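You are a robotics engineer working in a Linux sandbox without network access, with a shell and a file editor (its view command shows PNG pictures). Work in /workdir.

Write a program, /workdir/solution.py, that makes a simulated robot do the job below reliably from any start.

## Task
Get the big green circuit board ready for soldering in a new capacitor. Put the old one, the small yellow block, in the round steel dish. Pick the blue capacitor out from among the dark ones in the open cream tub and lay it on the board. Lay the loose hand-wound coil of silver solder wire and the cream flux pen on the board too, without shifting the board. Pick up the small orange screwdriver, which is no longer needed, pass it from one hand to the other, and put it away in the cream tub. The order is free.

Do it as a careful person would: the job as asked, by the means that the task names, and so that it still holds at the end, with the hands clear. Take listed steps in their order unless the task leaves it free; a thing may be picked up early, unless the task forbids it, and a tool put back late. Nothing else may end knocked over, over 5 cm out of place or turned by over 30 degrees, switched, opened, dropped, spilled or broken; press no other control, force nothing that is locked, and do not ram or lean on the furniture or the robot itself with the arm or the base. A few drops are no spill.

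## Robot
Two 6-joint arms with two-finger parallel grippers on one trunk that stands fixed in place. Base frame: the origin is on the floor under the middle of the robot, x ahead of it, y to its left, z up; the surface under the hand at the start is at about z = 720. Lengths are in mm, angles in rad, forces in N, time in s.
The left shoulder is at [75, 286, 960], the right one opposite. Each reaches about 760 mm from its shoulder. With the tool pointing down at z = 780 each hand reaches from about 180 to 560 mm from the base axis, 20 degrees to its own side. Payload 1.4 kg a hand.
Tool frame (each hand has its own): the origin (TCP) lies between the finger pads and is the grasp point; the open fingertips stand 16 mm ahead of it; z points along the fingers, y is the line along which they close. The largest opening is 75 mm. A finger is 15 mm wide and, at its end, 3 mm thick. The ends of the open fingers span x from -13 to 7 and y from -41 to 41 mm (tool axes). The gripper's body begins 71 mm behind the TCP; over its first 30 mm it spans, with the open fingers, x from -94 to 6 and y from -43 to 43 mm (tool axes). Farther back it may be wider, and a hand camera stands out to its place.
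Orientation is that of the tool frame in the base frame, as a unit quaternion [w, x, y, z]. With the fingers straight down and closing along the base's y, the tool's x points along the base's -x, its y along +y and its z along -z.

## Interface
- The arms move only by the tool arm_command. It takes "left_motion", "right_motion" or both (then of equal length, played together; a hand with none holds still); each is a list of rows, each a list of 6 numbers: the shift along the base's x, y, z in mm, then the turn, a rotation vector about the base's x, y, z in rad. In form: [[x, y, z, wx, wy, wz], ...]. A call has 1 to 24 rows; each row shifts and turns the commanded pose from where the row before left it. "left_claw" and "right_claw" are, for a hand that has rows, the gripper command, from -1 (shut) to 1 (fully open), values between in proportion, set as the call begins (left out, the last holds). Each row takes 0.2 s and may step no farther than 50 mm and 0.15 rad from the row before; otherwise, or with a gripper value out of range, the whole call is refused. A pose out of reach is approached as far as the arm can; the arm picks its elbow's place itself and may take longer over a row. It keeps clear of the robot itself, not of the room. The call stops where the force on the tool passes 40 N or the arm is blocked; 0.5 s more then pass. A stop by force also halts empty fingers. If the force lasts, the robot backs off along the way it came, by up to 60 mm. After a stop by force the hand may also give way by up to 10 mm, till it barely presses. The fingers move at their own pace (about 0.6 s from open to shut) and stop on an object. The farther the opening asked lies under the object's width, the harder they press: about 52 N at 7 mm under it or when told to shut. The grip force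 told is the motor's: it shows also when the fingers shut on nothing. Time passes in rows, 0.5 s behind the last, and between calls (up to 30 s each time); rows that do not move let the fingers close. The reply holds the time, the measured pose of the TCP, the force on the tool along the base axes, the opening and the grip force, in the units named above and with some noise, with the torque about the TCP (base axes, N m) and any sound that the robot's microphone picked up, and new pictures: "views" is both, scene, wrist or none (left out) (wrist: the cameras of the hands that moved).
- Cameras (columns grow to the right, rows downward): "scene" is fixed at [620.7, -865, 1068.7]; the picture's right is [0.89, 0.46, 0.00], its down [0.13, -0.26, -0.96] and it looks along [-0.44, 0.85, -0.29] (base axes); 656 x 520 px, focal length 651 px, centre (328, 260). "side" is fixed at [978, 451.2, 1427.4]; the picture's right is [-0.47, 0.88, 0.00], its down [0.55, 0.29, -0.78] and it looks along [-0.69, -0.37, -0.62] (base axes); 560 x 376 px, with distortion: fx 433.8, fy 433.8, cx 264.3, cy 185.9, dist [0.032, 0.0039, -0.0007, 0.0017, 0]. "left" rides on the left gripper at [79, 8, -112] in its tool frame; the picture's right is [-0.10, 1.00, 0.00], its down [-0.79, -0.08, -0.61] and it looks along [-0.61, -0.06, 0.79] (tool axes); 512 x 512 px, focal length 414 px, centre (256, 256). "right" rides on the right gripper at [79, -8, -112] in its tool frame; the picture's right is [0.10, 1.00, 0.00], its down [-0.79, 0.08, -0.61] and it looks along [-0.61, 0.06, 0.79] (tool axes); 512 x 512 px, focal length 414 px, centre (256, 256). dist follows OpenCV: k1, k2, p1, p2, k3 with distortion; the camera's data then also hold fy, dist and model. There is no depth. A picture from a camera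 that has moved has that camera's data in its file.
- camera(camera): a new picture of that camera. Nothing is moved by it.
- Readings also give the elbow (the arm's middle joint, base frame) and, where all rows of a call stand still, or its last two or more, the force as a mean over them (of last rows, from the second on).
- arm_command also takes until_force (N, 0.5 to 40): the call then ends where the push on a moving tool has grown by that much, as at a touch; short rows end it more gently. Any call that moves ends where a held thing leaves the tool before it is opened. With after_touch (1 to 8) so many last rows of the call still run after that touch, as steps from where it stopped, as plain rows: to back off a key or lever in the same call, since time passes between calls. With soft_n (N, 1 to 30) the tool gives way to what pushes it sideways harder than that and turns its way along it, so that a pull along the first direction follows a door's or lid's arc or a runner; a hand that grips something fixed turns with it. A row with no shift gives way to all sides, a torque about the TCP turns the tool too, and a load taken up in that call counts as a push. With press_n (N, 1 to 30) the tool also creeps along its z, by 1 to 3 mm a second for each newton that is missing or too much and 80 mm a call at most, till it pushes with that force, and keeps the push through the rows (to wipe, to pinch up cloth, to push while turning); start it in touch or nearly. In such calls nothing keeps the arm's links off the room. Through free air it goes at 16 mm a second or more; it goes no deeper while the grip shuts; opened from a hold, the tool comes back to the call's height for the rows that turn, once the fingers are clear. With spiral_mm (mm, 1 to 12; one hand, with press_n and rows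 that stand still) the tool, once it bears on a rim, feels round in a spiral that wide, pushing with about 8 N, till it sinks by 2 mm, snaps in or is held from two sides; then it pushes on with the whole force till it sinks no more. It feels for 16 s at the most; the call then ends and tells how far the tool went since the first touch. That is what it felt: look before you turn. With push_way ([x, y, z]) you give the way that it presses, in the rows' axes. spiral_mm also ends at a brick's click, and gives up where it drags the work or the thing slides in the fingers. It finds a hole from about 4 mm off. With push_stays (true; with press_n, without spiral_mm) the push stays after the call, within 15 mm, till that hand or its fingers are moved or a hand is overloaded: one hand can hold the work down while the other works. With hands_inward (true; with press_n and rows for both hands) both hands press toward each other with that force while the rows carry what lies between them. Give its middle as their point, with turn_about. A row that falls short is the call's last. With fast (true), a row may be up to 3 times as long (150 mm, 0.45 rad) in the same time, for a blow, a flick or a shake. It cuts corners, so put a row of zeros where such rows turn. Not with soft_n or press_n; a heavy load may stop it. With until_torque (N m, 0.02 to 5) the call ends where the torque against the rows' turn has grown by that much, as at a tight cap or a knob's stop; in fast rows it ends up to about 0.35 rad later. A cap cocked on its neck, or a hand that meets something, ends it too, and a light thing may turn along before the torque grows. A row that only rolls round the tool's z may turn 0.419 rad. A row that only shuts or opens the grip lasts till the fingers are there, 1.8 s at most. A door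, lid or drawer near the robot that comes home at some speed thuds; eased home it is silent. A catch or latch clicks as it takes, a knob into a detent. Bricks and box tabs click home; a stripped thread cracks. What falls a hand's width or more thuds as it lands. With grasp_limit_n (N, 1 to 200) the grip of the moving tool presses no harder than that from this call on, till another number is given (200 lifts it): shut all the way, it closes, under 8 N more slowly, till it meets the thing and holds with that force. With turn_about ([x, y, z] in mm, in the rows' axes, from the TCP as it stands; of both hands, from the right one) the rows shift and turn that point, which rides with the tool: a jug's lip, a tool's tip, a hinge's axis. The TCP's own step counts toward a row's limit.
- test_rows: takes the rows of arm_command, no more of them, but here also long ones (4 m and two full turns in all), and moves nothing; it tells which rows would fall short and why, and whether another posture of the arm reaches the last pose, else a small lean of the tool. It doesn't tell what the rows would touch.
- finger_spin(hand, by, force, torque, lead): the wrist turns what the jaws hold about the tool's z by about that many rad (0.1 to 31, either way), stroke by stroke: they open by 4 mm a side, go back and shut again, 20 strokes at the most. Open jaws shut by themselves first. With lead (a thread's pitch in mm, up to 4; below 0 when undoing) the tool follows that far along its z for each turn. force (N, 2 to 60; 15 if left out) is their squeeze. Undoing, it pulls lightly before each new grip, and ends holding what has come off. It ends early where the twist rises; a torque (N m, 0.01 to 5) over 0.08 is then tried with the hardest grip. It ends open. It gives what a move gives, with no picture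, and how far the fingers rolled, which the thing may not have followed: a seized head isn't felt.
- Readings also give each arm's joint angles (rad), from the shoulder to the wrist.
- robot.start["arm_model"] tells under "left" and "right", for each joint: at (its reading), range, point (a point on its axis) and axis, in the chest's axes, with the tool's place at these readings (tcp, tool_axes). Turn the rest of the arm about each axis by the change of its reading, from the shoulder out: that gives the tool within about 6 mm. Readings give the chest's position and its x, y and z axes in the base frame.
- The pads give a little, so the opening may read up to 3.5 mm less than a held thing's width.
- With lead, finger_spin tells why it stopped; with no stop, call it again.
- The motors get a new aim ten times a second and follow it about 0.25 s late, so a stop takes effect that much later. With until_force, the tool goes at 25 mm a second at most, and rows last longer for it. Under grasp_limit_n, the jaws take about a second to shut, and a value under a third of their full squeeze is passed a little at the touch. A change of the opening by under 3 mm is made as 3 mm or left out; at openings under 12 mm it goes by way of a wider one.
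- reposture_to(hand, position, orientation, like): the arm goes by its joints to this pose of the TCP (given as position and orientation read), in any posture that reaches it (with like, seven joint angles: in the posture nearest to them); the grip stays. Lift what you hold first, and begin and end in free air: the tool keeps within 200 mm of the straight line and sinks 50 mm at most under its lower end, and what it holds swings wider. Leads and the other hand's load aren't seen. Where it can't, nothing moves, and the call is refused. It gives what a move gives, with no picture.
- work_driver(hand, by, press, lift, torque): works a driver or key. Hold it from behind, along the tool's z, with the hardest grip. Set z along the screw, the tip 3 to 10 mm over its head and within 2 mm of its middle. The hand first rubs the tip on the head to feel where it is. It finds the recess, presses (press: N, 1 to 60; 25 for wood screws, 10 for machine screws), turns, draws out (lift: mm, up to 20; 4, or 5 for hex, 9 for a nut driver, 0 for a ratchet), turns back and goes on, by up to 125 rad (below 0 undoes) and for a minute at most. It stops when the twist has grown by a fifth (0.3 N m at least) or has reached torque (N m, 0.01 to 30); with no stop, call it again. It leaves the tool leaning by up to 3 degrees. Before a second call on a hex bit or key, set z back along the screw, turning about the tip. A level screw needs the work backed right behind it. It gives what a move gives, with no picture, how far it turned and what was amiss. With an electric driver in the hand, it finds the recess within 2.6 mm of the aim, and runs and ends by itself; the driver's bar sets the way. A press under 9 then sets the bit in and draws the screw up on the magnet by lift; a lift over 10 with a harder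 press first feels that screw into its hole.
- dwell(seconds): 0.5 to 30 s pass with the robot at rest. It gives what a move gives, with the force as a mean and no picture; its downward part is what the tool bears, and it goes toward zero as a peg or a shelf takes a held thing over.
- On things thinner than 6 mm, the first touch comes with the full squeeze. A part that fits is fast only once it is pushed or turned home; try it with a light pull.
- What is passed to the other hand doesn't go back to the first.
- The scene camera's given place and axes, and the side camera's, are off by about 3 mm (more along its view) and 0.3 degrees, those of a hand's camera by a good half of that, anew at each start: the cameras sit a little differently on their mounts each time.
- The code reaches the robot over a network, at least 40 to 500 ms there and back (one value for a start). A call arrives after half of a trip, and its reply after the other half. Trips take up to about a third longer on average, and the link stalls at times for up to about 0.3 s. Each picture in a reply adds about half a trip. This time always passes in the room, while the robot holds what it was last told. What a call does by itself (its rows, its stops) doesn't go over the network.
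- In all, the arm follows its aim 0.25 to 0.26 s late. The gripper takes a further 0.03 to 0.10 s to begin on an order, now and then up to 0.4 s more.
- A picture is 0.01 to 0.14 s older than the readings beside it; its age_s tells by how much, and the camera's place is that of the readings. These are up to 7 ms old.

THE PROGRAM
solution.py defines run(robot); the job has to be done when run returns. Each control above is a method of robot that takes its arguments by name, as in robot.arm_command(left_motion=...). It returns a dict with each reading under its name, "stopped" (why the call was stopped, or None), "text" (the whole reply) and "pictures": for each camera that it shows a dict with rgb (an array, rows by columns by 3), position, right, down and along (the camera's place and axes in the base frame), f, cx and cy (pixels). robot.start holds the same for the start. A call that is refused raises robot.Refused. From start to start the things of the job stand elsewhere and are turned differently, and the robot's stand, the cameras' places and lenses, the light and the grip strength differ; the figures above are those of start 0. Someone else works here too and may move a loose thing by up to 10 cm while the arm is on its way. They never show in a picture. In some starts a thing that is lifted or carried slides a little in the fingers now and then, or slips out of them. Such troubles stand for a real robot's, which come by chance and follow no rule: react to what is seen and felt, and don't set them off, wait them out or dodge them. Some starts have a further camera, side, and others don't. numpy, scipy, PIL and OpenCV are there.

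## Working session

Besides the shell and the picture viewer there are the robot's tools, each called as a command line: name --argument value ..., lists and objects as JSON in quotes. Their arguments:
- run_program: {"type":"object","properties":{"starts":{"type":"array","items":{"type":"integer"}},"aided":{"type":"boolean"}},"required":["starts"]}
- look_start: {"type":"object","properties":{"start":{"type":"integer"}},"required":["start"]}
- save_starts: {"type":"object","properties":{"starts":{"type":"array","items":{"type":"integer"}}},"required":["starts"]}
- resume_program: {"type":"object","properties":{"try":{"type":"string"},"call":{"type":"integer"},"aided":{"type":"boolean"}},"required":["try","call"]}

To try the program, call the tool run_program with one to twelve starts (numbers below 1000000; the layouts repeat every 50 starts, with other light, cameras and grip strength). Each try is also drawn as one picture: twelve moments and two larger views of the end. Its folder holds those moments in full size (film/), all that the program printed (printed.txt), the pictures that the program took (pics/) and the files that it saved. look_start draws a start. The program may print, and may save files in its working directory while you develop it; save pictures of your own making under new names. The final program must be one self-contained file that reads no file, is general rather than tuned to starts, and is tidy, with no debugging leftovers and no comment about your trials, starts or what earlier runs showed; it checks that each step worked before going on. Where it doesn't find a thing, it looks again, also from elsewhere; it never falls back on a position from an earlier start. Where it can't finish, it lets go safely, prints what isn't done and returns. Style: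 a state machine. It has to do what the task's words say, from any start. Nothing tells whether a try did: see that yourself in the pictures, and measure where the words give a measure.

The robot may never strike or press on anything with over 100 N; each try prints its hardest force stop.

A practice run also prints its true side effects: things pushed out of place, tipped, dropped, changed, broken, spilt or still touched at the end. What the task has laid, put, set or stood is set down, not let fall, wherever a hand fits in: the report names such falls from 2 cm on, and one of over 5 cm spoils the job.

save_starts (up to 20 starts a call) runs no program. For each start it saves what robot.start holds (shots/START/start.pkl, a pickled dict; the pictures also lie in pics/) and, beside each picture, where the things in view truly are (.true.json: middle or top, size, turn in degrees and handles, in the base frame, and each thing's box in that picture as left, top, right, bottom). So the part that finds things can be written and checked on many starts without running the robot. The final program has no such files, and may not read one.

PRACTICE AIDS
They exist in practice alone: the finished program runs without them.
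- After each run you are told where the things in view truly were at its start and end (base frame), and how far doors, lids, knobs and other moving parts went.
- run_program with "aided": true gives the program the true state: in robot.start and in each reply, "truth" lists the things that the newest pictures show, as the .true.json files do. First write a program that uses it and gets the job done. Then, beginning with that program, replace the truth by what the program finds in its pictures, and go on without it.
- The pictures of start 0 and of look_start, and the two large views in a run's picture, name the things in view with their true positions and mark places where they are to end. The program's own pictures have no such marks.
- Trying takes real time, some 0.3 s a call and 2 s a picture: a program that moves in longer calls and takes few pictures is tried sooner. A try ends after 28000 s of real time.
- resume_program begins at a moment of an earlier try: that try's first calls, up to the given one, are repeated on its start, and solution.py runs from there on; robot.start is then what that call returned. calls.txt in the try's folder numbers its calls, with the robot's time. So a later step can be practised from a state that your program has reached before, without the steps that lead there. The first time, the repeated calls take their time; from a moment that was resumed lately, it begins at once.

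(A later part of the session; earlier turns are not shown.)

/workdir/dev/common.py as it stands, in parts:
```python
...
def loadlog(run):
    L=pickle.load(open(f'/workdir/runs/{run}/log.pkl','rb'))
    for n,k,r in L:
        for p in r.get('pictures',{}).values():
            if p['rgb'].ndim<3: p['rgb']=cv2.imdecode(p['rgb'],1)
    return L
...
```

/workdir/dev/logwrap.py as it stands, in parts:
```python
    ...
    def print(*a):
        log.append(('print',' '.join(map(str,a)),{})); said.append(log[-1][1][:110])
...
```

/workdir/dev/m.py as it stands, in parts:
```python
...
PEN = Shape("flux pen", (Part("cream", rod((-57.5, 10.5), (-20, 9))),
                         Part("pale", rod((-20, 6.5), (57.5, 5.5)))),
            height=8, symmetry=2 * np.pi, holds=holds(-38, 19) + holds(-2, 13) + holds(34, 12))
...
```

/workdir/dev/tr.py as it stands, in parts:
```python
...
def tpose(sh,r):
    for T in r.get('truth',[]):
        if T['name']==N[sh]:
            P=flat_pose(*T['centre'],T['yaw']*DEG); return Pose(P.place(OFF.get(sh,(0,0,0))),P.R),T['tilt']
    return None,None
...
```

run_program --starts '[13,58,18,26,33,29,24,22]' --aided true

```text
start 13: the program ran to its end; ended at 586 s after 294 calls; force stops 0; side effects: none; picture: runs/013_start13/film.png
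truly, at the start (base frame, mm): yellow film capacitor middle [357.0, -259.0, 727.0], turned -141.0 degrees; steel dish middle [501.0, -238.0, 744.0], turned 64.0 degrees; blue film capacitor middle [307.0, -154.0, 752.0], turned 129.0 degrees; green circuit board middle [324.0, 355.0, 731.0], turned -175.0 degrees; hand coil of solder middle [482.0, 334.0, 728.0], turned -86.0 degrees; flux pen middle [248.0, -304.0, 728.0], turned -34.0 degrees; orange screwdriver middle [330.0, -420.0, 726.0], turned -122.0 degrees; open parts tub middle [278.0, -122.0, 755.0], turned 89.0 degrees; black eight microfarad capacitor middle [318.0, -148.0, 733.0], turned 89.0 degrees; brown four microfarad capacitor middle [227.0, -157.0, 755.0], turned 161.0 degrees; black point-three microfarad capacitor middle [277.0, -153.0, 732.0], turned 91.0 degrees; black one microfarad capacitor middle [229.0, -107.0, 752.0], turned 171.0 degrees; black one-point-five microfarad capacitor middle [298.0, -84.0, 730.0], turned 179.0 degrees; brown five microfarad capacitor middle [230.0, -148.0, 734.0], turned 169.0 degrees; black wire offcut middle [473.0, -214.0, 726.0]; black two microfarad capacitor middle [226.0, -104.0, 733.0], turned 174.0 degrees
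truly, at the end (base frame, mm): yellow film capacitor middle [501.0, -239.0, 735.0], turned -175.0 degrees; steel dish middle [501.0, -238.0, 744.0], turned 64.0 degrees; blue film capacitor middle [322.0, 372.0, 755.0], turned -94.0 degrees; green circuit board middle [324.0, 355.0, 731.0], turned -175.0 degrees; hand coil of solder middle [301.0, 463.0, 743.0], turned 138.0 degrees; flux pen middle [334.0, 271.0, 761.0], turned -95.0 degrees; orange screwdriver middle [277.0, -63.0, 729.0], turned 9.0 degrees; open parts tub middle [278.0, -122.0, 755.0], turned 89.0 degrees; forty-seven ohm resistor middle [500.0, 543.0, 725.0], turned -82.0 degrees; green nine-volt battery middle [570.0, 548.0, 728.0], turned -100.0 degrees; rusty flat file middle [565.0, -394.0, 726.0], turned 164.0 degrees; board brush middle [559.0, 615.0, 728.0], turned 2.0 degrees; red screwdriver middle [663.0, -368.0, 736.0], turned -6.0 degrees; brown four microfarad capacitor middle [227.0, -157.0, 755.0], turned 161.0 degrees; grey wire offcut middle [616.0, -501.0, 725.0]; black point-three microfarad capacitor middle [277.0, -153.0, 732.0], turned 91.0 degrees
truly, parts that move: long-nose pliers handle turns from 0 (shut) to 32 (open) degrees: -0 at the start, -0 to -0 on the way, -0 at the end; solder pump button slides from 0 (shut) to 3 (open) mm: -0 at the start, -0 to -0 on the way, -0 at the end; wire strippers handle turns from 0 (shut) to 32 (open) degrees: -0 at the start, -0 to -0 on the way, -0 at the end; crocodile clip jaw turns from 0 (shut) to 24 (open) degrees: -0 at the start, -0 to -0 on the way, -0 at the end; solder pump plunger slides from 0 (shut) to 32 (open) mm: -0 at the start, -0 to -0 on the way, -0 at the end
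4 ['coil of solder: the fingers did not close on it']

start 58: the program ran to its end; ended at 464 s after 240 calls; force stops 0; side effects: parts tub was pushed out of place; picture: runs/013_start58/film.png
truly, at the start (base frame, mm): yellow film capacitor middle [425.0, -160.0, 727.0], turned 83.0 degrees; steel dish middle [509.0, -136.0, 744.0], turned -23.0 degrees; blue film capacitor middle [266.0, -22.0, 752.0], turned -71.0 degrees; green circuit board middle [302.0, 402.0, 731.0], turned -6.0 degrees; hand coil of solder middle [488.0, 383.0, 728.0], turned -54.0 degrees; flux pen middle [239.0, -225.0, 728.0], turned -155.0 degrees; orange screwdriver middle [275.0, -311.0, 726.0], turned -175.0 degrees; open parts tub middle [283.0, -62.0, 755.0], turned -111.0 degrees; black one microfarad capacitor middle [324.0, -93.0, 752.0], turned -29.0 degrees; brown four microfarad capacitor middle [343.0, -46.0, 755.0], turned -39.0 degrees; black two microfarad capacitor middle [326.0, -97.0, 733.0], turned -26.0 degrees; brown five microfarad capacitor middle [337.0, -54.0, 734.0], turned -31.0 degrees; black one-point-five microfarad capacitor middle [251.0, -91.0, 730.0], turned -21.0 degrees; black point-three microfarad capacitor middle [295.0, -34.0, 732.0], turned -109.0 degrees; black eight microfarad capacitor middle [254.0, -24.0, 733.0], turned -111.0 degrees; black wire offcut middle [473.0, -164.0, 726.0]
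truly, at the end (base frame, mm): yellow film capacitor middle [508.0, -133.0, 735.0], turned 93.0 degrees; steel dish middle [509.0, -136.0, 744.0], turned -23.0 degrees; blue film capacitor middle [298.0, 416.0, 757.0], turned -73.0 degrees; green circuit board middle [302.0, 402.0, 731.0], turned -6.0 degrees; hand coil of solder middle [338.0, 500.0, 760.0], turned 5.0 degrees; flux pen middle [303.0, 322.0, 749.0], turned 63.0 degrees; orange screwdriver middle [287.0, -14.0, 729.0], turned 105.0 degrees; open parts tub middle [344.0, -8.0, 755.0], turned -82.0 degrees; forty-seven ohm resistor middle [500.0, 593.0, 725.0], turned -82.0 degrees; copper wire coil middle [596.0, 436.0, 775.0], turned -72.0 degrees; rusty flat file middle [565.0, -344.0, 726.0], turned 164.0 degrees; grey wire coil middle [602.0, 388.0, 775.0], turned -63.0 degrees; grey cable hank middle [598.0, 414.0, 749.0], turned -73.0 degrees; grey wire offcut middle [616.0, -451.0, 725.0]; red screwdriver middle [663.0, -318.0, 736.0], turned -6.0 degrees; board brush middle [559.0, 665.0, 728.0], turned 2.0 degrees
truly, parts that move: long-nose pliers handle turns from 0 (shut) to 32 (open) degrees: -0 at the start, -0 to -0 on the way, -0 at the end; wire strippers handle turns from 0 (shut) to 32 (open) degrees: -0 at the start, -0 to -0 on the way, -0 at the end; solder pump button slides from 0 (shut) to 3 (open) mm: -0 at the start, -0 to -0 on the way, -0 at the end
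1 ['flux pen: it has shifted']

start 18: the program ran to its end; ended at 459 s after 206 calls; force stops 0; side effects: none; picture: runs/013_start18/film.png
truly, at the start (base frame, mm): yellow film capacitor middle [461.0, -311.0, 727.0], turned -138.0 degrees; steel dish middle [547.0, -174.0, 745.0], turned -109.0 degrees; blue film capacitor middle [318.0, -101.0, 752.0], turned 46.0 degrees; green circuit board middle [349.0, 306.0, 731.0], turned 12.0 degrees; hand coil of solder middle [532.0, 295.0, 728.0], turned 76.0 degrees; flux pen middle [282.0, -233.0, 728.0], turned -177.0 degrees; orange screwdriver middle [322.0, -428.0, 726.0], turned -41.0 degrees; open parts tub middle [347.0, -68.0, 755.0], turned 5.0 degrees; brown four microfarad capacitor middle [306.0, -22.0, 755.0], turned 78.0 degrees; black one microfarad capacitor middle [356.0, -18.0, 752.0], turned 88.0 degrees; brown five microfarad capacitor middle [316.0, -23.0, 734.0], turned 86.0 degrees; black two microfarad capacitor middle [359.0, -14.0, 733.0], turned 91.0 degrees; black point-three microfarad capacitor middle [316.0, -70.0, 732.0], turned 8.0 degrees; black eight microfarad capacitor middle [326.0, -111.0, 733.0], turned 6.0 degrees; black one-point-five microfarad capacitor middle [387.0, -84.0, 730.0], turned 96.0 degrees; red test probe middle [530.0, 24.0, 731.0], turned -74.0 degrees
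truly, at the end (base frame, mm): yellow film capacitor middle [552.0, -174.0, 736.0], turned -121.0 degrees; steel dish middle [547.0, -174.0, 745.0], turned -109.0 degrees; blue film capacitor middle [344.0, 322.0, 757.0], turned 106.0 degrees; green circuit board middle [349.0, 306.0, 731.0], turned 12.0 degrees; hand coil of solder middle [306.0, 401.0, 758.0], turned 167.0 degrees; flux pen middle [364.0, 218.0, 748.0], turned 121.0 degrees; orange screwdriver middle [404.0, -58.0, 729.0], turned -80.0 degrees; open parts tub middle [347.0, -68.0, 755.0], turned 5.0 degrees; forty-seven ohm resistor middle [550.0, 543.0, 725.0], turned -82.0 degrees; green nine-volt battery middle [620.0, 548.0, 728.0], turned -100.0 degrees; rusty flat file middle [615.0, -394.0, 726.0], turned 164.0 degrees; board brush middle [609.0, 615.0, 728.0], turned 2.0 degrees; copper wire coil middle [646.0, 386.0, 775.0], turned -72.0 degrees; red screwdriver middle [713.0, -368.0, 736.0], turned -6.0 degrees; grey cable hank middle [648.0, 364.0, 749.0], turned -73.0 degrees; grey wire coil middle [652.0, 338.0, 775.0], turned -63.0 degrees
truly, parts that move: long-nose pliers handle turns from 0 (shut) to 32 (open) degrees: -0 at the start, -0 to -0 on the way, -0 at the end; wire strippers handle turns from 0 (shut) to 32 (open) degrees: -0 at the start, -0 to -0 on the way, -0 at the end; crocodile clip jaw turns from 0 (shut) to 24 (open) degrees: -0 at the start, -0 to -0 on the way, -0 at the end; solder pump button slides from 0 (shut) to 3 (open) mm: -0 at the start, -0 to -0 on the way, -0 at the end
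1 ['yellow capacitor: it has shifted']

start 26: the program ran to its end; ended at 728 s after 362 calls; force stops 0; side effects: none; picture: runs/013_start26/film.png
truly, at the start (base frame, mm): yellow film capacitor middle [477.0, -305.0, 727.0], turned 29.0 degrees; steel dish middle [566.0, -190.0, 744.0], turned 78.0 degrees; blue film capacitor middle [271.0, -137.0, 752.0], turned 46.0 degrees; green circuit board middle [330.0, 310.0, 731.0], turned 167.0 degrees; hand coil of solder middle [553.0, 333.0, 728.0], turned -99.0 degrees; flux pen middle [298.0, -274.0, 728.0], turned 149.0 degrees; orange screwdriver middle [340.0, -410.0, 726.0], turned -161.0 degrees; open parts tub middle [299.0, -104.0, 755.0], turned 5.0 degrees; brown four microfarad capacitor middle [258.0, -58.0, 755.0], turned 78.0 degrees; black one microfarad capacitor middle [308.0, -54.0, 752.0], turned 88.0 degrees; black two microfarad capacitor middle [311.0, -50.0, 733.0], turned 91.0 degrees; brown five microfarad capacitor middle [267.0, -60.0, 734.0], turned 86.0 degrees; black point-three microfarad capacitor middle [268.0, -106.0, 732.0], turned 8.0 degrees; black one-point-five microfarad capacitor middle [339.0, -120.0, 730.0], turned 96.0 degrees; black eight microfarad capacitor middle [278.0, -147.0, 733.0], turned 6.0 degrees; red test probe middle [530.0, 24.0, 731.0], turned -74.0 degrees
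truly, at the end (base frame, mm): yellow film capacitor middle [564.0, -196.0, 735.0], turned 52.0 degrees; steel dish middle [566.0, -190.0, 744.0], turned 78.0 degrees; blue film capacitor middle [330.0, 324.0, 755.0], turned -124.0 degrees; green circuit board middle [330.0, 310.0, 731.0], turned 167.0 degrees; hand coil of solder middle [336.0, 380.0, 746.0], turned -145.0 degrees; flux pen middle [321.0, 222.0, 761.0], turned -123.0 degrees; orange screwdriver middle [353.0, -91.0, 729.0], turned 95.0 degrees; open parts tub middle [299.0, -104.0, 755.0], turned 6.0 degrees; forty-seven ohm resistor middle [550.0, 543.0, 725.0], turned -82.0 degrees; green nine-volt battery middle [620.0, 548.0, 728.0], turned -100.0 degrees; rusty flat file middle [615.0, -394.0, 726.0], turned 164.0 degrees; board brush middle [609.0, 615.0, 728.0], turned 2.0 degrees; copper wire coil middle [646.0, 386.0, 775.0], turned -72.0 degrees; black eight microfarad capacitor middle [274.0, -145.0, 733.0], turned 6.0 degrees; red screwdriver middle [713.0, -368.0, 736.0], turned -6.0 degrees; grey cable hank middle [648.0, 364.0, 749.0], turned -73.0 degrees
truly, parts that move: long-nose pliers handle turns from 0 (shut) to 32 (open) degrees: -0 at the start, -0 to -0 on the way, -0 at the end; wire strippers handle turns from 0 (shut) to 32 (open) degrees: -0 at the start, -0 to -0 on the way, -0 at the end; crocodile clip jaw turns from 0 (shut) to 24 (open) degrees: -0 at the start, -0 to -0 on the way, -0 at the end; solder pump button slides from 0 (shut) to 3 (open) mm: -0 at the start, -0 to -0 on the way, -0 at the end
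8 ['screwdriver: the hand met something above its place', 'screwdriver: it is no longer seen in its place', 'screwdriver: it is no longer where it was', 'Not done: the screwdriver is not at the tub.']

start 33: the program ran to its end; ended at 417 s after 205 calls; force stops 0; side effects: none; picture: runs/013_start33/film.png
truly, at the start (base frame, mm): yellow film capacitor middle [353.0, -161.0, 727.0], turned -167.0 degrees; steel dish middle [564.0, -104.0, 747.0], turned -77.0 degrees; blue film capacitor middle [369.0, 26.0, 752.0], turned -117.0 degrees; green circuit board middle [300.0, 298.0, 731.0], turned 176.0 degrees; hand coil of solder middle [531.0, 427.0, 728.0], turned 62.0 degrees; flux pen middle [292.0, -255.0, 728.0], turned -146.0 degrees; orange screwdriver middle [310.0, -340.0, 726.0], turned 7.0 degrees; open parts tub middle [352.0, -14.0, 755.0], turned -157.0 degrees; black one microfarad capacitor middle [359.0, -65.0, 752.0], turned -75.0 degrees; brown four microfarad capacitor middle [405.0, -46.0, 755.0], turned -85.0 degrees; black two microfarad capacitor middle [356.0, -69.0, 733.0], turned -72.0 degrees; brown five microfarad capacitor middle [395.0, -47.0, 734.0], turned -77.0 degrees; black one-point-five microfarad capacitor middle [309.0, -11.0, 730.0], turned -67.0 degrees; black point-three microfarad capacitor middle [381.0, -3.0, 732.0], turned -155.0 degrees; black eight microfarad capacitor middle [360.0, 33.0, 733.0], turned -157.0 degrees; black wire offcut middle [523.0, -164.0, 726.0]
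truly, at the end (base frame, mm): yellow film capacitor middle [564.0, -99.0, 738.0], turned 137.0 degrees; steel dish middle [564.0, -104.0, 747.0], turned -77.0 degrees; blue film capacitor middle [303.0, 322.0, 754.0], turned -113.0 degrees; green circuit board middle [300.0, 298.0, 731.0], turned 176.0 degrees; hand coil of solder middle [292.0, 413.0, 743.0], turned 132.0 degrees; flux pen middle [290.0, 213.0, 761.0], turned -110.0 degrees; orange screwdriver middle [335.0, -19.0, 739.0], turned -76.0 degrees; open parts tub middle [352.0, -14.0, 755.0], turned -157.0 degrees; forty-seven ohm resistor middle [550.0, 593.0, 725.0], turned -82.0 degrees; copper wire coil middle [646.0, 436.0, 775.0], turned -72.0 degrees; green nine-volt battery middle [620.0, 598.0, 728.0], turned -100.0 degrees; grey wire coil middle [652.0, 388.0, 775.0], turned -63.0 degrees; rusty flat file middle [615.0, -344.0, 726.0], turned 164.0 degrees; grey cable hank middle [648.0, 414.0, 749.0], turned -73.0 degrees; board brush middle [609.0, 665.0, 728.0], turned 2.0 degrees; grey wire offcut middle [667.0, -451.0, 725.0]
truly, parts that move: long-nose pliers handle turns from 0 (shut) to 32 (open) degrees: -0 at the start, -0 to -0 on the way, -0 at the end; solder pump plunger slides from 0 (shut) to 32 (open) mm: -0 at the start, -0 to -0 on the way, -0 at the end; solder pump button slides from 0 (shut) to 3 (open) mm: -0 at the start, -0 to -0 on the way, -0 at the end
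0 []

start 29: the program ran to its end; ended at 390 s after 204 calls; force stops 0; side effects: none; picture: runs/013_start29/film.png
truly, at the start (base frame, mm): yellow film capacitor middle [469.0, -316.0, 727.0], turned 55.0 degrees; steel dish middle [537.0, -206.0, 744.0], turned 89.0 degrees; blue film capacitor middle [340.0, -49.0, 752.0], turned -49.0 degrees; green circuit board middle [336.0, 234.0, 731.0], turned 15.0 degrees; hand coil of solder middle [536.0, 289.0, 728.0], turned -92.0 degrees; flux pen middle [270.0, -336.0, 728.0], turned -147.0 degrees; orange screwdriver middle [425.0, -386.0, 726.0], turned 2.0 degrees; open parts tub middle [370.0, -80.0, 755.0], turned -90.0 degrees; black eight microfarad capacitor middle [329.0, -55.0, 733.0], turned -89.0 degrees; brown four microfarad capacitor middle [420.0, -44.0, 755.0], turned -17.0 degrees; black point-three microfarad capacitor middle [371.0, -49.0, 732.0], turned -87.0 degrees; brown five microfarad capacitor middle [417.0, -53.0, 734.0], turned -9.0 degrees; black one microfarad capacitor middle [419.0, -94.0, 752.0], turned -7.0 degrees; black one-point-five microfarad capacitor middle [351.0, -119.0, 730.0], turned 1.0 degrees; black two microfarad capacitor middle [423.0, -97.0, 733.0], turned -4.0 degrees; red test probe middle [530.0, 24.0, 731.0], turned -74.0 degrees
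truly, at the end (base frame, mm): yellow film capacitor middle [537.0, -209.0, 735.0], turned 57.0 degrees; steel dish middle [537.0, -206.0, 744.0], turned 89.0 degrees; blue film capacitor middle [316.0, 223.0, 755.0], turned -121.0 degrees; green circuit board middle [336.0, 234.0, 731.0], turned 15.0 degrees; hand coil of solder middle [290.0, 303.0, 756.0], turned -169.0 degrees; flux pen middle [341.0, 126.0, 746.0], turned -94.0 degrees; orange screwdriver middle [378.0, -136.0, 729.0], turned -169.0 degrees; open parts tub middle [370.0, -80.0, 755.0], turned -90.0 degrees; rusty flat file middle [615.0, -394.0, 726.0], turned 164.0 degrees; copper wire coil middle [646.0, 386.0, 775.0], turned -72.0 degrees; red screwdriver middle [713.0, -368.0, 736.0], turned -6.0 degrees; black wire offcut middle [523.0, -214.0, 726.0]; grey cable hank middle [648.0, 364.0, 749.0], turned -73.0 degrees; black one-point-five microfarad capacitor middle [351.0, -120.0, 730.0], turned 2.0 degrees; grey wire offcut middle [666.0, -501.0, 725.0]; grey wire coil middle [652.0, 338.0, 775.0], turned -63.0 degrees
truly, parts that move: long-nose pliers handle turns from 0 (shut) to 32 (open) degrees: -0 at the start, -0 to -0 on the way, -0 at the end; wire strippers handle turns from 0 (shut) to 32 (open) degrees: -0 at the start, -0 to -0 on the way, -0 at the end; crocodile clip jaw turns from 0 (shut) to 24 (open) degrees: -0 at the start, -0 to -0 on the way, -0 at the end
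1 ['screwdriver: the hand met something above its place']

start 24: the program ran to its end; ended at 425 s after 216 calls; force stops 0; side effects: none; picture: runs/013_start24/film.png
truly, at the start (base frame, mm): yellow film capacitor middle [481.0, -309.0, 727.0], turned -95.0 degrees; steel dish middle [614.0, -204.0, 747.0], turned -77.0 degrees; blue film capacitor middle [310.0, -168.0, 752.0], turned 38.0 degrees; green circuit board middle [417.0, 176.0, 731.0], turned 11.0 degrees; hand coil of solder middle [605.0, 308.0, 728.0], turned -92.0 degrees; flux pen middle [339.0, -345.0, 728.0], turned 173.0 degrees; orange screwdriver middle [528.0, -339.0, 726.0], turned 84.0 degrees; open parts tub middle [343.0, -139.0, 755.0], turned -3.0 degrees; brown four microfarad capacitor middle [309.0, -88.0, 755.0], turned 70.0 degrees; black one microfarad capacitor middle [359.0, -90.0, 752.0], turned 80.0 degrees; brown five microfarad capacitor middle [318.0, -91.0, 734.0], turned 78.0 degrees; black two microfarad capacitor middle [362.0, -87.0, 733.0], turned 83.0 degrees; black point-three microfarad capacitor middle [312.0, -137.0, 732.0], turned 0.0 degrees; black eight microfarad capacitor middle [316.0, -179.0, 733.0], turned -2.0 degrees; black one-point-five microfarad capacitor middle [381.0, -160.0, 730.0], turned 88.0 degrees; red test probe middle [580.0, -26.0, 731.0], turned -74.0 degrees
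truly, at the end (base frame, mm): yellow film capacitor middle [617.0, -206.0, 737.0], turned -91.0 degrees; steel dish middle [614.0, -204.0, 747.0], turned -77.0 degrees; blue film capacitor middle [411.0, 193.0, 757.0], turned 97.0 degrees; green circuit board middle [417.0, 176.0, 731.0], turned 11.0 degrees; hand coil of solder middle [377.0, 259.0, 757.0], turned 167.0 degrees; flux pen middle [402.0, 81.0, 747.0], turned -83.0 degrees; orange screwdriver middle [400.0, -143.0, 729.0], turned -86.0 degrees; open parts tub middle [343.0, -139.0, 755.0], turned -3.0 degrees; forty-seven ohm resistor middle [600.0, 493.0, 725.0], turned -82.0 degrees; black eight microfarad capacitor middle [316.0, -179.0, 733.0], turned -2.0 degrees; black one-point-five microfarad capacitor middle [380.0, -160.0, 730.0], turned 89.0 degrees; black point-three microfarad capacitor middle [312.0, -137.0, 732.0], turned 0.0 degrees; black wire offcut middle [573.0, -264.0, 726.0]; green nine-volt battery middle [670.0, 498.0, 728.0], turned -100.0 degrees; board brush middle [659.0, 565.0, 728.0], turned 2.0 degrees; rusty flat file middle [665.0, -444.0, 726.0], turned 164.0 degrees
truly, parts that move: long-nose pliers handle turns from 0 (shut) to 32 (open) degrees: -0 at the start, -0 to -0 on the way, -0 at the end; solder pump button slides from 0 (shut) to 3 (open) mm: -0 at the start, -0 to -0 on the way, -0 at the end; solder pump plunger slides from 0 (shut) to 32 (open) mm: -0 at the start, -0 to -0 on the way, -0 at the end; crocodile clip jaw turns from 0 (shut) to 24 (open) degrees: -0 at the start, -0 to -0 on the way, -0 at the end
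1 ['coil of solder: it has slipped from the fingers']

start 22: the program ran to its end; ended at 381 s after 192 calls; force stops 0; side effects: none; picture: runs/013_start22/film.png
truly, at the start (base frame, mm): yellow film capacitor middle [420.0, -169.0, 727.0], turned -15.0 degrees; steel dish middle [614.0, -104.0, 747.0], turned -77.0 degrees; blue film capacitor middle [362.0, 5.0, 752.0], turned -48.0 degrees; green circuit board middle [374.0, 289.0, 731.0], turned 6.0 degrees; hand coil of solder middle [595.0, 438.0, 728.0], turned 114.0 degrees; flux pen middle [330.0, -304.0, 728.0], turned 126.0 degrees; orange screwdriver middle [450.0, -377.0, 726.0], turned 150.0 degrees; open parts tub middle [393.0, -25.0, 755.0], turned -88.0 degrees; black eight microfarad capacitor middle [351.0, -1.0, 733.0], turned -88.0 degrees; black point-three microfarad capacitor middle [393.0, 6.0, 732.0], turned -86.0 degrees; brown four microfarad capacitor middle [442.0, 13.0, 755.0], turned -16.0 degrees; black one-point-five microfarad capacitor middle [375.0, -64.0, 730.0], turned 2.0 degrees; black one microfarad capacitor middle [443.0, -37.0, 752.0], turned -6.0 degrees; brown five microfarad capacitor middle [439.0, 4.0, 734.0], turned -8.0 degrees; black two microfarad capacitor middle [446.0, -41.0, 733.0], turned -3.0 degrees; red test probe middle [580.0, 74.0, 731.0], turned -74.0 degrees
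truly, at the end (base frame, mm): yellow film capacitor middle [613.0, -104.0, 737.0], turned -92.0 degrees; steel dish middle [614.0, -104.0, 747.0], turned -77.0 degrees; blue film capacitor middle [372.0, 288.0, 756.0], turned -89.0 degrees; green circuit board middle [374.0, 289.0, 731.0], turned 6.0 degrees; hand coil of solder middle [344.0, 355.0, 755.0], turned -144.0 degrees; flux pen middle [363.0, 196.0, 747.0], turned -88.0 degrees; orange screwdriver middle [395.0, -84.0, 729.0], turned -173.0 degrees; open parts tub middle [393.0, -25.0, 755.0], turned -88.0 degrees; forty-seven ohm resistor middle [600.0, 593.0, 725.0], turned -82.0 degrees
truly, parts that move: long-nose pliers handle turns from 0 (shut) to 32 (open) degrees: -0 at the start, -0 to -0 on the way, -0 at the end; solder pump button slides from 0 (shut) to 3 (open) mm: -0 at the start, -0 to -0 on the way, -0 at the end; wire strippers handle turns from 0 (shut) to 32 (open) degrees: -0 at the start, -0 to -0 on the way, -0 at the end
0 []
```

```bash
cd /workdir/dev && cat tr.py why.py watch.py t_g.py pics.py; python t_g.py '013*' | grep -i coi
```

```text
from common import *; from m import *; from t_see import N,OFF
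import sys
NM={s.name:s for s in N}
def tpose(sh,r):
    for T in r.get('truth',[]):
        if T['name']==N[sh]:
            P=flat_pose(*T['centre'],T['yaw']*DEG); return Pose(P.place(OFF.get(sh,(0,0,0))),P.R),T['tilt']
    return None,None
if __name__=='__main__':
  L=loadlog(sys.argv[1]); a=int(sys.argv[2]) if len(sys.argv)>2 else 0; b=int(sys.argv[3]) if len(sys.argv)>3 else 10**6
  brief=len(sys.argv)<3
  call=0; sh=None; A={h:Arm(h,L[0][2]) for h in HANDS}; line=''
  f=lambda v,d=0:'('+' '.join('%.*f'%(d,x) for x in v)+')'
  for n,k,r in L[1:]:
    if n not in('state','print','fit'): call+=1
    if n=='state':
        sh=NM.get(k['thing'])
        for h in HANDS: A[h].errors=k['errors'][h]
    if not a<=call<=b: continue
    if n=='state':
        if brief: print(('\n' if k['name']=='choose' else '')+'%s@%d'%(k['name']+(':'+k['thing'][:4] if k['name'] in('aim','find') else ''),call),end=' ')
        else: print('==',k['name'],k['thing'],k['plan'] and f(k['plan']['tool'][0]))
    elif n=='print': print('!!',k,end=' ' if brief else '\n')
    elif brief: continue
    elif n=='fit': print('   fit',k['thing'],k['n'],f(k['pose'][0],1),'%.0f'%(Pose(*k['pose']).yaw/DEG),'%.2f %.2f'%(k['agreement'],k['amount']))
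    elif n=='arm_command':
        for h in HANDS:
            if h+'_motion' in k:
                q,P=A[h].reading(r); P=A[h].correction(q)@P; T,tilt=tpose(sh,r) if sh else (None,None)
                print(call,h[0],len(k[h+'_motion']),f(np.sum(k[h+'_motion'],0)[:3]),'uf' if 'until_force' in k else '','->',f(P.p,1),'F',f(r[h+'_wrist_force']),'w%.1f'%r[h+'_gripper_width'],(r['stopped'] or '')[:70],'T'+f(T.p) if T else '')
    elif n=='camera':
        T,tilt=tpose(sh,r) if sh else (None,None); print(call,'cam',k['camera'],'T'+f(T.p)+' %.0f t%d'%(T.yaw/DEG,tilt) if T else '')
    else: print(call,n)
# the calls before each setback whose text matches
from tr import *
import subprocess
for run in runs(sys.argv[1]):
    out=subprocess.run(['python','tr.py',run,'0'],capture_output=True,text=True).stdout.splitlines()
    out=[l for l in out if ' cam ' not in l and ' fit ' not in l]
    hits=[i for i,l in enumerate(out) if l.startswith('!!') and sys.argv[2] in l][:int(sys.argv[4]) if len(sys.argv)>4 else 1]
    for i in hits: print(run,[l for l in out[:i] if l.startswith('==')][-1]); print(*out[i-int(sys.argv[3]):i],sep='\n')
# when do things other than the current one move?
from tr import *
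def watch(run,lim=1.5):
    L=loadlog(run); call=0; last={}; st=None; out=[]
    for n,k,r in L:
        if n=='state': st=k
        if n not in('state','print','fit','start'): call+=1
        for T in r.get('truth',[]):
            if 'yaw' not in T: continue
            v=np.r_[T['centre'],T['yaw'],T['tilt']]; p=last.setdefault(T['name'],v); d=v-p; d[3]=(d[3]+180)%360-180
            cur=st and st['thing'] and N[NM[st['thing']]]==T['name']
            if np.abs(d).max()>lim or cur:
                if not cur: out.append('%d %s:%s %s %s'%(call,st['name'],(st['thing'] or '')[:4],T['name'][:22],d.astype(int).tolist()))
                last[T['name']]=v
    return out
if __name__=='__main__':
  for run in runs(sys.argv[1]): print(run,*watch(run)[:12],sep='\n  ')
from tr import *
for run in sum((runs(p) for p in sys.argv[1:]),[]):
    L=loadlog(run); A={h:Arm(h,L[0][2]) for h in HANDS}; st=None; out=[]
    for n,k,r in L:
        if n=='state':
            st=k
            for h in HANDS: A[h].errors=k['errors'][h]
        if n=='arm_command' and st['name']=='grasp':
            h=st['plan']['hand']
            if k.get(h+'_claw')==-1:
                sh=NM[st['thing']]; q,P=A[h].reading(prev); P=A[h].correction(q)@P
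                tip=lowest_point(P,prev[h+'_gripper_width'])[2]
                out.append('%s b%+.0f t%+.0f F%.0f w%.0f'%(sh.name[:3],st['plan']['thing'][0][2]-sh.height-st['level'],tip-st['level'],prev[h+'_wrist_force'][2],r[h+'_gripper_width']))
            prev=r
    print(run[9:],'%.0f'%st['level'],' | '.join(out[:7]))
from common import *
import sys
ims=[];lab=[]
for a in sys.argv[2:]:
    run,cs=a.split(':'); C=[e for e in loadlog(run) if e[0] not in('state','print','fit')]
    for c in cs.split(','):
        (n,p),=next(e[2]['pictures'] for e in C[int(c):] if e[2].get('pictures')).items(); ims.append(p['rgb'][:512,:560]); lab.append(f'{run} {c} {n}')
sheet(ims,int(sys.argv[1]),'a.png',lab)
13 719 yel b-1 t+2 F3 w19 | coi b+8 t-3 F5 w0 | coi b+10 t-3 F5 w0 | coi b+7 t-4 F5 w0 | coi b+6 t+7 F5 w0 | coi b-1 t-4 F7 w43 | blu b+23 t+25 F1 w35
18 715 yel b+1 t+4 F0 w19 | coi b+5 t+4 F6 w49 | blu b+22 t+26 F4 w35 | flu b-1 t+3 F12 w11 | scr b+0 t+3 F12 w11
22 716 yel b-1 t+2 F1 w29 | coi b-2 t+0 F5 w45 | blu b+20 t+25 F2 w35 | flu b+2 t-0 F11 w11 | scr b-0 t-2 F5 w11
24 720 yel b-2 t+1 F-0 w29 | coi b+6 t-1 F4 w49 | coi b+4 t-1 F4 w48 | blu b+23 t+27 F2 w35 | flu b+1 t-3 F10 w10 | scr b-1 t-7 F4 w11
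26 722 yel b-2 t+2 F4 w19 | coi b+5 t+4 F6 w49 | blu b+23 t+26 F1 w35 | flu b-1 t+5 F14 w18 | scr b+0 t+4 F13 w11
29 721 yel b-3 t-0 F2 w19 | coi b+6 t+1 F9 w49 | blu b+20 t+24 F4 w35 | flu b-0 t+0 F10 w18 | scr b-0 t-0 F8 w11
33 723 yel b-1 t+2 F2 w29 | coi b+1 t-0 F4 w48 | blu b+21 t+25 F2 w35 | flu b+0 t-1 F8 w18 | scr b-0 t-0 F8 w11
58 715 yel b-1 t+3 F1 w29 | coi b+8 t+4 F8 w48 | blu b+23 t+29 F2 w35 | flu b+4 t+6 F6 w10 | scr b+1 t+2 F13 w12
```

```bash
cd /workdir/dev && python watch.py '013_start58'
```

```text
013_start58
  86 grasp:blue black eight microfarad [11, 3, 0, -1, 0]
  137 carry:flux open parts tub [27, 18, 0, 12, 0]
  137 carry:flux brown four microfarad  [21, 29, 0, 12, 0]
  137 carry:flux black point-three micr [20, 20, 0, 13, 0]
  137 carry:flux brown five microfarad  [24, 29, 0, 12, 0]
  137 carry:flux black eight microfarad [18, 13, 0, 13, 0]
  137 carry:flux black one microfarad c [32, 27, 0, 12, 0]
  137 carry:flux black two microfarad c [33, 27, 0, 12, 0]
  137 carry:flux black one-point-five m [34, 11, 0, 13, 0]
  138 carry:flux open parts tub [34, 36, 0, 17, 0]
  138 carry:flux brown four microfarad  [24, 51, 0, 17, 0]
  138 carry:flux black point-three micr [25, 36, 0, 17, 0]
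```

```bash
cd /workdir/dev && python tr.py 013_start58 122 141 | grep -v ' fit '; python tr.py 013_start13 40 125 | grep -v -e ' fit ' -e ' cam ' | grep -A9 '== grasp'; python - <<'E'
from common import *
L=[e for e in loadlog('013_start58') if e[0] not in('state','print','fit')]
for c in (135,136,137,138): print(c,L[c][2]['text'][:700],'\n')
E
```

```text
122 cam right T(239 -225 728) -155 t3
== aim flux pen None
123 r 14 (50 -261 57)  -> (293.1 -499.8 941.1) F (-5 4 -3) w74.9  T(239 -225 728)
124 l 16 (184 -319 -55)  -> (462.3 164.3 890.5) F (-9 2 -2) w28.1  T(239 -225 728)
125 l 16 (-211 -372 -51)  -> (244.1 -215.8 839.4) F (-7 10 -1) w28.1  T(239 -225 728)
126 l 2 (0 0 0)  -> (244.4 -216.1 839.1) F (-3 5 -0) w28.1  T(239 -225 728)
127 l 12 (-2 1 -58) uf -> (241.8 -215.0 784.3) F (-1 1 1) w28.1  T(239 -225 728)
128 cam left T(239 -225 728) -155 t3
== grasp flux pen (240 -219 740)
129 l 5 (-2 -5 -16) uf -> (240.5 -219.5 764.9) F (-7 10 1) w28.1  T(239 -225 728)
130 l 4 (1 3 -17) uf -> (240.7 -217.6 748.4) F (-5 6 2) w28.1  T(239 -225 728)
131 l 4 (-1 -1 -16) uf -> (239.7 -219.8 741.8) F (-2 3 6) w28.1  T(239 -225 728)
132 l 2 (0 0 0)  -> (240.1 -219.5 740.7) F (-3 5 3) w10.4  T(239 -226 728)
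== lift flux pen None
133 l 4 (4 -5 35)  -> (238.7 -218.0 747.6) F (-0 1 -3) w10.4  T(237 -223 733)
134 l 3 (-0 2 15)  -> (239.0 -217.4 766.7) F (-0 -0 -1) w10.4  T(237 -223 753)
135 l 5 (1 -3 37)  -> (241.4 -220.7 801.7) F (-1 2 -2) w10.4  T(239 -227 788)
136 l 4 (-1 1 34)  -> (241.4 -222.3 836.5) F (-3 4 -1) w10.4  T(238 -228 823)
== carry flux pen None
137 l 21 (105 291 -12)  -> (352.2 61.9 835.3) F (5 -5 -0) w10.4  T(355 59 821)
138 l 20 (-63 238 -3)  -> (295.7 311.9 836.7) F (3 -2 -1) w10.4  T(300 319 825)
139 cam left T(300 319 825) 61 t17
140 cam scene T(300 319 825) 61 t17
141 cam side T(300 319 825) 61 t17
== set_down flux pen (296 315 759)
== grasp coil of solder (466 359 744)
55 l 4 (-7 2 -9) uf -> (466.2 360.0 772.5) F (2 1 0) w70.9  T(481 358 728)
56 l 5 (-2 -1 -20) uf -> (465.5 360.3 753.8) F (-4 -1 3) w70.9  T(481 358 728)
57 l 5 (-0 -1 -16) uf -> (465.7 360.1 737.4) F (0 0 2) w70.9  T(481 358 728)
58 l 2 (0 0 -4) uf -> (466.3 360.3 733.9) F (-3 0 3) w70.9  T(481 358 728)
59 l 3 (1 -0 -4) uf -> (469.4 359.2 733.5) F (-3 0 5) w70.9  T(484 359 728)
60 l 2 (0 0 0)  -> (470.2 358.6 733.0) F (-1 0 5) w0.0  T(506 356 728)
!! coil of solder: the fingers did not close on it
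== recover coil of solder (466 359 744)
61 l 2 (0 0 0)  -> (470.4 359.0 733.6) F (-0 1 1) w70.6  T(506 356 728)
--
== grasp coil of solder (488 351 747)
77 l 6 (-9 -5 -18) uf -> (488.7 350.9 772.7) F (-0 1 2) w70.6  T(506 356 728)
78 l 5 (-1 2 -15) uf -> (488.3 351.7 755.5) F (-1 0 2) w70.6  T(506 356 728)
79 l 4 (-0 -1 -16) uf -> (488.2 350.6 740.3) F (-3 0 4) w70.6  T(506 356 728)
80 l 2 (2 1 -3) uf -> (487.0 350.3 735.0) F (-3 0 2) w70.6  T(506 356 728)
81 l 2 (1 0 -4) uf -> (487.7 350.7 732.8) F (-5 -1 5) w70.6  T(506 356 728)
82 l 2 (0 0 0)  -> (491.1 351.8 733.2) F (-2 -0 3) w0.4  T(528 344 730)
!! coil of solder: the fingers did not close on it
== recover coil of solder (488 351 747)
83 l 2 (0 0 0)  -> (491.8 351.7 733.0) F (-3 0 2) w70.6  T(532 341 728)
--
== grasp coil of solder (519 340 743)
99 l 6 (-5 -2 -21) uf -> (519.0 341.3 770.8) F (-1 -0 3) w70.6  T(532 341 728)
100 l 5 (-0 0 -15) uf -> (519.9 340.4 754.6) F (-2 0 1) w70.6  T(532 341 728)
101 l 5 (-0 0 -17) uf -> (519.0 340.1 736.7) F (0 1 3) w70.6  T(532 341 728)
102 l 2 (4 1 -2) uf -> (518.9 340.0 733.1) F (-2 -0 1) w70.6  T(532 341 728)
103 l 3 (-0 0 -6) uf -> (520.2 340.8 732.4) F (-6 -1 5) w70.6  T(532 341 728)
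104 l 2 (0 0 0)  -> (529.3 340.7 736.8) F (-1 -0 -1) w0.0 stopped in row 2 (left hand): the held thing left the tool; the comman T(561 340 728)
!! coil of solder: the fingers did not close on it
== recover coil of solder (519 340 743)
105 l 2 (0 0 0)  -> (525.5 341.3 735.5) F (0 0 1) w71.3  T(561 340 728)
--
== grasp coil of solder (548 343 742)
122 l 7 (-8 0 -30) uf -> (549.2 343.6 769.3) F (-0 -0 2) w70.9  T(561 340 728)
123 l 5 (-0 -0 -15) uf -> (547.7 343.6 757.6) F (-4 0 5) w70.9  T(561 340 728)
124 l 6 (0 -0 -18) uf -> (550.1 344.1 742.9) F (-6 -0 5) w70.9  T(561 340 728)
125 l 2 (0 0 0)  -> (550.8 342.8 740.2) F (-3 -1 3) w0.0  T(566 347 728)
!! coil of solder: the fingers did not close on it
== recover coil of solder (548 343 742)
135 time_s: 259.1
left_position: [254.4, -208.6, 803.2]
left_orientation: [0.167, 0.917, 0.168, -0.32]
left_wrist_force: [-1.0, 2.0, -1.6]
left_wrist_torque: [-0.09, 0.0, -0.02]
left_gripper_width: 10.4
left_finger_force: 56.3
left_joint angles: [1.063, 1.11, 0.0, 0.901, 0.993, 0.843, -1.665]
left_elbow: [185.0, 76.2, 1078.0]
right_position: [295.5, -503.7, 944.2]
right_orientation: [0.03, 0.005, 0.999, -0.01]
right_wrist_force: [-2.3, 1.7, -1.8]
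right_wrist_torque: [-0.02, 0.01, 0.04]
right_gripper_width: 74.9
right_finger_force: 0.0
right_joint angles: [-0.641, 0.234, 0.0, 1.696, 1.15, 1.552, -0.63]
right_elbow: [124.9, -348.9, 1216.9]
left joints allow a turn about the tool's z of: [0.349, -0 

136 time_s: 260.5
left_position: [254.2, -209.7, 837.8]
left_orientation: [0.17, 0.918, 0.166, -0.319]
left_wrist_force: [-3.3, 4.4, -0.9]
left_wrist_torque: [-0.08, 0.03, 0.0]
left_gripper_width: 10.4
left_finger_force: 56.5
left_joint angles: [1.063, 1.068, 0.0, 0.843, 1.084, 0.843, -1.663]
left_elbow: [182.2, 80.1, 1087.0]
right_position: [295.5, -503.8, 944.2]
right_orientation: [0.03, 0.005, 0.999, -0.01]
right_wrist_force: [-3.2, 2.6, -0.4]
right_wrist_torque: [0.0, -0.02, 0.03]
right_gripper_width: 74.9
right_finger_force: 0.0
right_joint angles: [-0.641, 0.234, 0.0, 1.696, 1.15, 1.552, -0.63]
right_elbow: [124.9, -348.9, 1216.9]
left joints allow a turn about the tool's z of: [0.349, -0. 

137 time_s: 266.2
left_position: [356.5, 72.3, 835.1]
left_orientation: [0.078, 0.404, 0.911, -0.013]
left_wrist_force: [4.7, -5.1, -0.1]
left_wrist_torque: [-0.06, 0.04, -0.1]
left_gripper_width: 10.4
left_finger_force: 55.8
left_joint angles: [0.681, 0.522, 0.0, 1.74, 0.723, 1.587, -0.155]
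left_elbow: [178.1, 205.0, 1188.9]
right_position: [295.6, -503.9, 944.2]
right_orientation: [0.03, 0.005, 0.999, -0.01]
right_wrist_force: [-1.9, 1.9, 0.0]
right_wrist_torque: [-0.01, -0.01, 0.0]
right_gripper_width: 74.9
right_finger_force: 0.0
right_joint angles: [-0.641, 0.234, 0.0, 1.696, 1.15, 1.552, -0.63]
right_elbow: [124.9, -348.9, 1216.9]
left joints allow a turn about the tool's z of: [1.92, -2.2 

138 time_s: 270.9
left_position: [296.2, 315.2, 830.7]
left_orientation: [0.305, -0.469, 0.802, 0.209]
left_wrist_force: [3.2, -2.2, -0.8]
left_wrist_torque: [-0.04, 0.09, -0.05]
left_gripper_width: 10.4
left_finger_force: 56.1
left_joint angles: [0.29, -0.019, 0.0, 2.564, 0.454, 2.318, 1.293]
left_elbow: [74.0, 296.2, 1224.2]
right_position: [295.7, -504.0, 944.3]
right_orientation: [0.03, 0.005, 0.999, -0.01]
right_wrist_force: [-1.8, 1.5, -0.4]
right_wrist_torque: [0.0, -0.03, 0.02]
right_gripper_width: 74.9
right_finger_force: 0.0
right_joint angles: [-0.641, 0.234, 0.0, 1.695, 1.15, 1.552, -0.63]
right_elbow: [124.9, -348.9, 1216.9]
left joints allow a turn about the tool's z of: [3.665, -0 
```

```bash
cd /workdir/dev && cat replay.py t_d.py common.py; python - <<'E'
from tr import *
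L=[e for e in loadlog('013_start58') if e[0] not in('state','print','fit')]
for c in (135,136,137,138): print(c,tpose(PEN,L[c][2])[1])
print([T for T in L[60][2]['truth'] if 'coil of' in T['name']])
E
python t_d.py '013*' aim coil 260
```

```text
from tr import *
def states(run,only=None):
    """each state of a run: its record, a bench as it was, the views taken in it, the truth"""
    L=loadlog(run); b=Body(type('R',(),{'start':L[0][2]})); out=[]; truth={}
    final=[k for n,k,r in L if n=='state'][-1]
    for h in HANDS: b.arms[h].errors=final['errors'][h]
    b.camera_errors=dict(final['cams']); call=0
    for n,k,r in L:
        if n=='state':
            B=Bench(); B.level=k['level']; B.poses={NM[s]:Pose(*p) for s,p in k['poses'].items()}
            S=type('S',(),dict(k,bench=B,views=[],thing=NM.get(k['thing']),call=call,body=b,run=run))
            for c in ('plan','held'):
                if k[c]: setattr(S,c,Contact(k[c]['cost'],k[c]['hand'],Hold(*k[c]['hold']),Pose(*k[c]['thing']),Pose(*k[c]['tool']),40))
            out.append(S)
            if len(out)==1: r=L[0][2]
        elif n not in('print','fit','start'): call+=1
        if not out: continue
        if 'left_position' in r: b.reply=r
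        for sh in N:
            T,tilt=tpose(sh,r)
            if T: truth[sh]=T
        if only is None or out[-1].name in only:
          for c,p in r.get('pictures',{}).items():
            v=b.view_of(c,p); v.name=c; v.truth=dict(truth); v.call=call; out[-1].views.append(v)
    return out
def draw(view,shape,pose,size=170,colour=None):
    im=view.rgb.copy() if colour is None else np.dstack([view.colour(colour)*255]*3).astype(np.uint8)
    im[view.free==0]=im[view.free==0]//2+np.array([60,0,60],np.uint8)
    px=view.project(pose.place(shape.points)); c=(px.min(0)+px.max(0))/2; h=max(np.ptp(px,axis=0).max()*0.8,30); s=size/h
    im=cv2.warpAffine(im,np.array([[s,0,size-s*c[0]],[0,s,size-s*c[1]]]),(2*size,2*size))
    for _,corners,_ in shape.parts:
        for p in outline(view,pose.place(corners),24)[1]: cv2.circle(im,tuple(np.round((p-c)*s+size).astype(int).tolist()),1,(255,0,0),-1)
    return im
GOAL={OLD_CAPACITOR:DISH,COIL:BOARD,NEW_CAPACITOR:BOARD,PEN:BOARD,SCREWDRIVER:TUB}
from replay import *
ims=[];lab=[]
for run in runs(sys.argv[1]):
    for S in states(run,(sys.argv[2],)):
        if S.views and S.thing.name[:3]==sys.argv[3]:
            v=S.views[0]; sh=S.thing
            if S.name=='carry':
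                R=v.tool.R; mo=np.zeros((6,3)); mo[:3,0]=R[:,0]*6; mo[:3,1]=R[:,2]*3; mo[3:,2]=R[:,1]*.1
                s=fit(sh,[v],v.tool@S.held.grip.inverse(),mo)
            else: s=S.bench.sight(sh,[v],S.bench.poses[sh],freedom(6,1,0,.15))
            ims.append(draw(v,sh,s.pose,int(sys.argv[4]) if len(sys.argv)>4 else 150)); lab.append('%s %.2f %.1f'%(run[9:],s.agreement,s.amount)); break
sheet(ims[:12],4,'a.png',lab)
import pickle, json, glob, os, numpy as np, cv2
def load(n):
    s=pickle.load(open(f'/workdir/shots/{n}/start.pkl','rb'))
    t={}
    for f in glob.glob(f'/workdir/shots/{n}/pics/*.true.json'):
        for th in json.load(open(f))['things']:
            t.setdefault(th['name'],th)
    return s,t
def sheet(ims,cols,path,labels=None):
    h=max(i.shape[0] for i in ims); w=max(i.shape[1] for i in ims)
    rows=(len(ims)+cols-1)//cols
    S=np.zeros((rows*h,cols*w,3),np.uint8)
    for k,i in enumerate(ims):
        if i.ndim==2: i=np.dstack([i]*3)
        i=np.ascontiguousarray(i.astype(np.uint8))
        if labels is not None: 
            i=i.copy(); cv2.putText(i,str(labels[k]),(4,16),0,0.55,(255,255,0),1)
        S[k//cols*h:k//cols*h+i.shape[0],k%cols*w:k%cols*w+i.shape[1]]=i
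    cv2.imwrite(path,S[...,::-1])
np.set_printoptions(precision=1,suppress=True,linewidth=190)
def loadlog(run):
    L=pickle.load(open(f'/workdir/runs/{run}/log.pkl','rb'))
    for n,k,r in L:
        for p in r.get('pictures',{}).values():
            if p['rgb'].ndim<3: p['rgb']=cv2.imdecode(p['rgb'],1)
    return L
def surveyed(run,count=None):
    """calibrated views of a run (cached)"""
    import m
    L=loadlog(run); b=m.Body(type('R',(),{'start':L[0][2]})); path=f'/workdir/dev/cache/{run}.pkl'
    def views():
        V=[]
        for i,(n,k,r) in enumerate(L):
            if 'left_position' in r: b.reply=r
            for c,p in r.get('pictures',{}).items():
                V.append(b.view_of(c,p)); V[-1].name=c; V[-1].index=i; V[-1].truth={t['name']:t for t in r.get('truth',[])}
        return V
    if not os.path.exists(path):
        V=views()[:18]; m.calibrate(list(b.arms.values()),V)
        pickle.dump(({h:a.errors for h,a in b.arms.items()},[v.play for v in V]),open(path,'wb'))
    E,P=pickle.load(open(path,'rb'))
    for h in E: b.arms[h].errors=E[h]
    V=views()
    for v,p in zip(V,P): v.play=p; v.update()
    return b,V[:count],load(int(run.split('start')[1])%50)[1]
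def runs(pat): return sorted((os.path.basename(p) for p in glob.glob(f'/workdir/runs/{pat}')),key=lambda r:(r[:3],int(r.split('start')[1])))
135 3
136 3
137 31
138 17
[{'name': 'hand coil of solder', 'centre': [490.0, 382.0, 739.0], 'size': [101.0, 44.0, 8.0], 'yaw': -54.0, 'tilt': 0, 'foot_top_z': [735.0, 744.0]}]Traceback (most recent call last):
  File "/workdir/dev/t_d.py", line 12, in <module>
    sheet(ims[:12],4,'a.png',lab)
    ~~~~~^^^^^^^^^^^^^^^^^^^^^^^^
  File "/workdir/dev/common.py", line 10, in sheet
    h=max(i.shape[0] for i in ims); w=max(i.shape[1] for i in ims)
ValueError: max() iterable argument is empty
```

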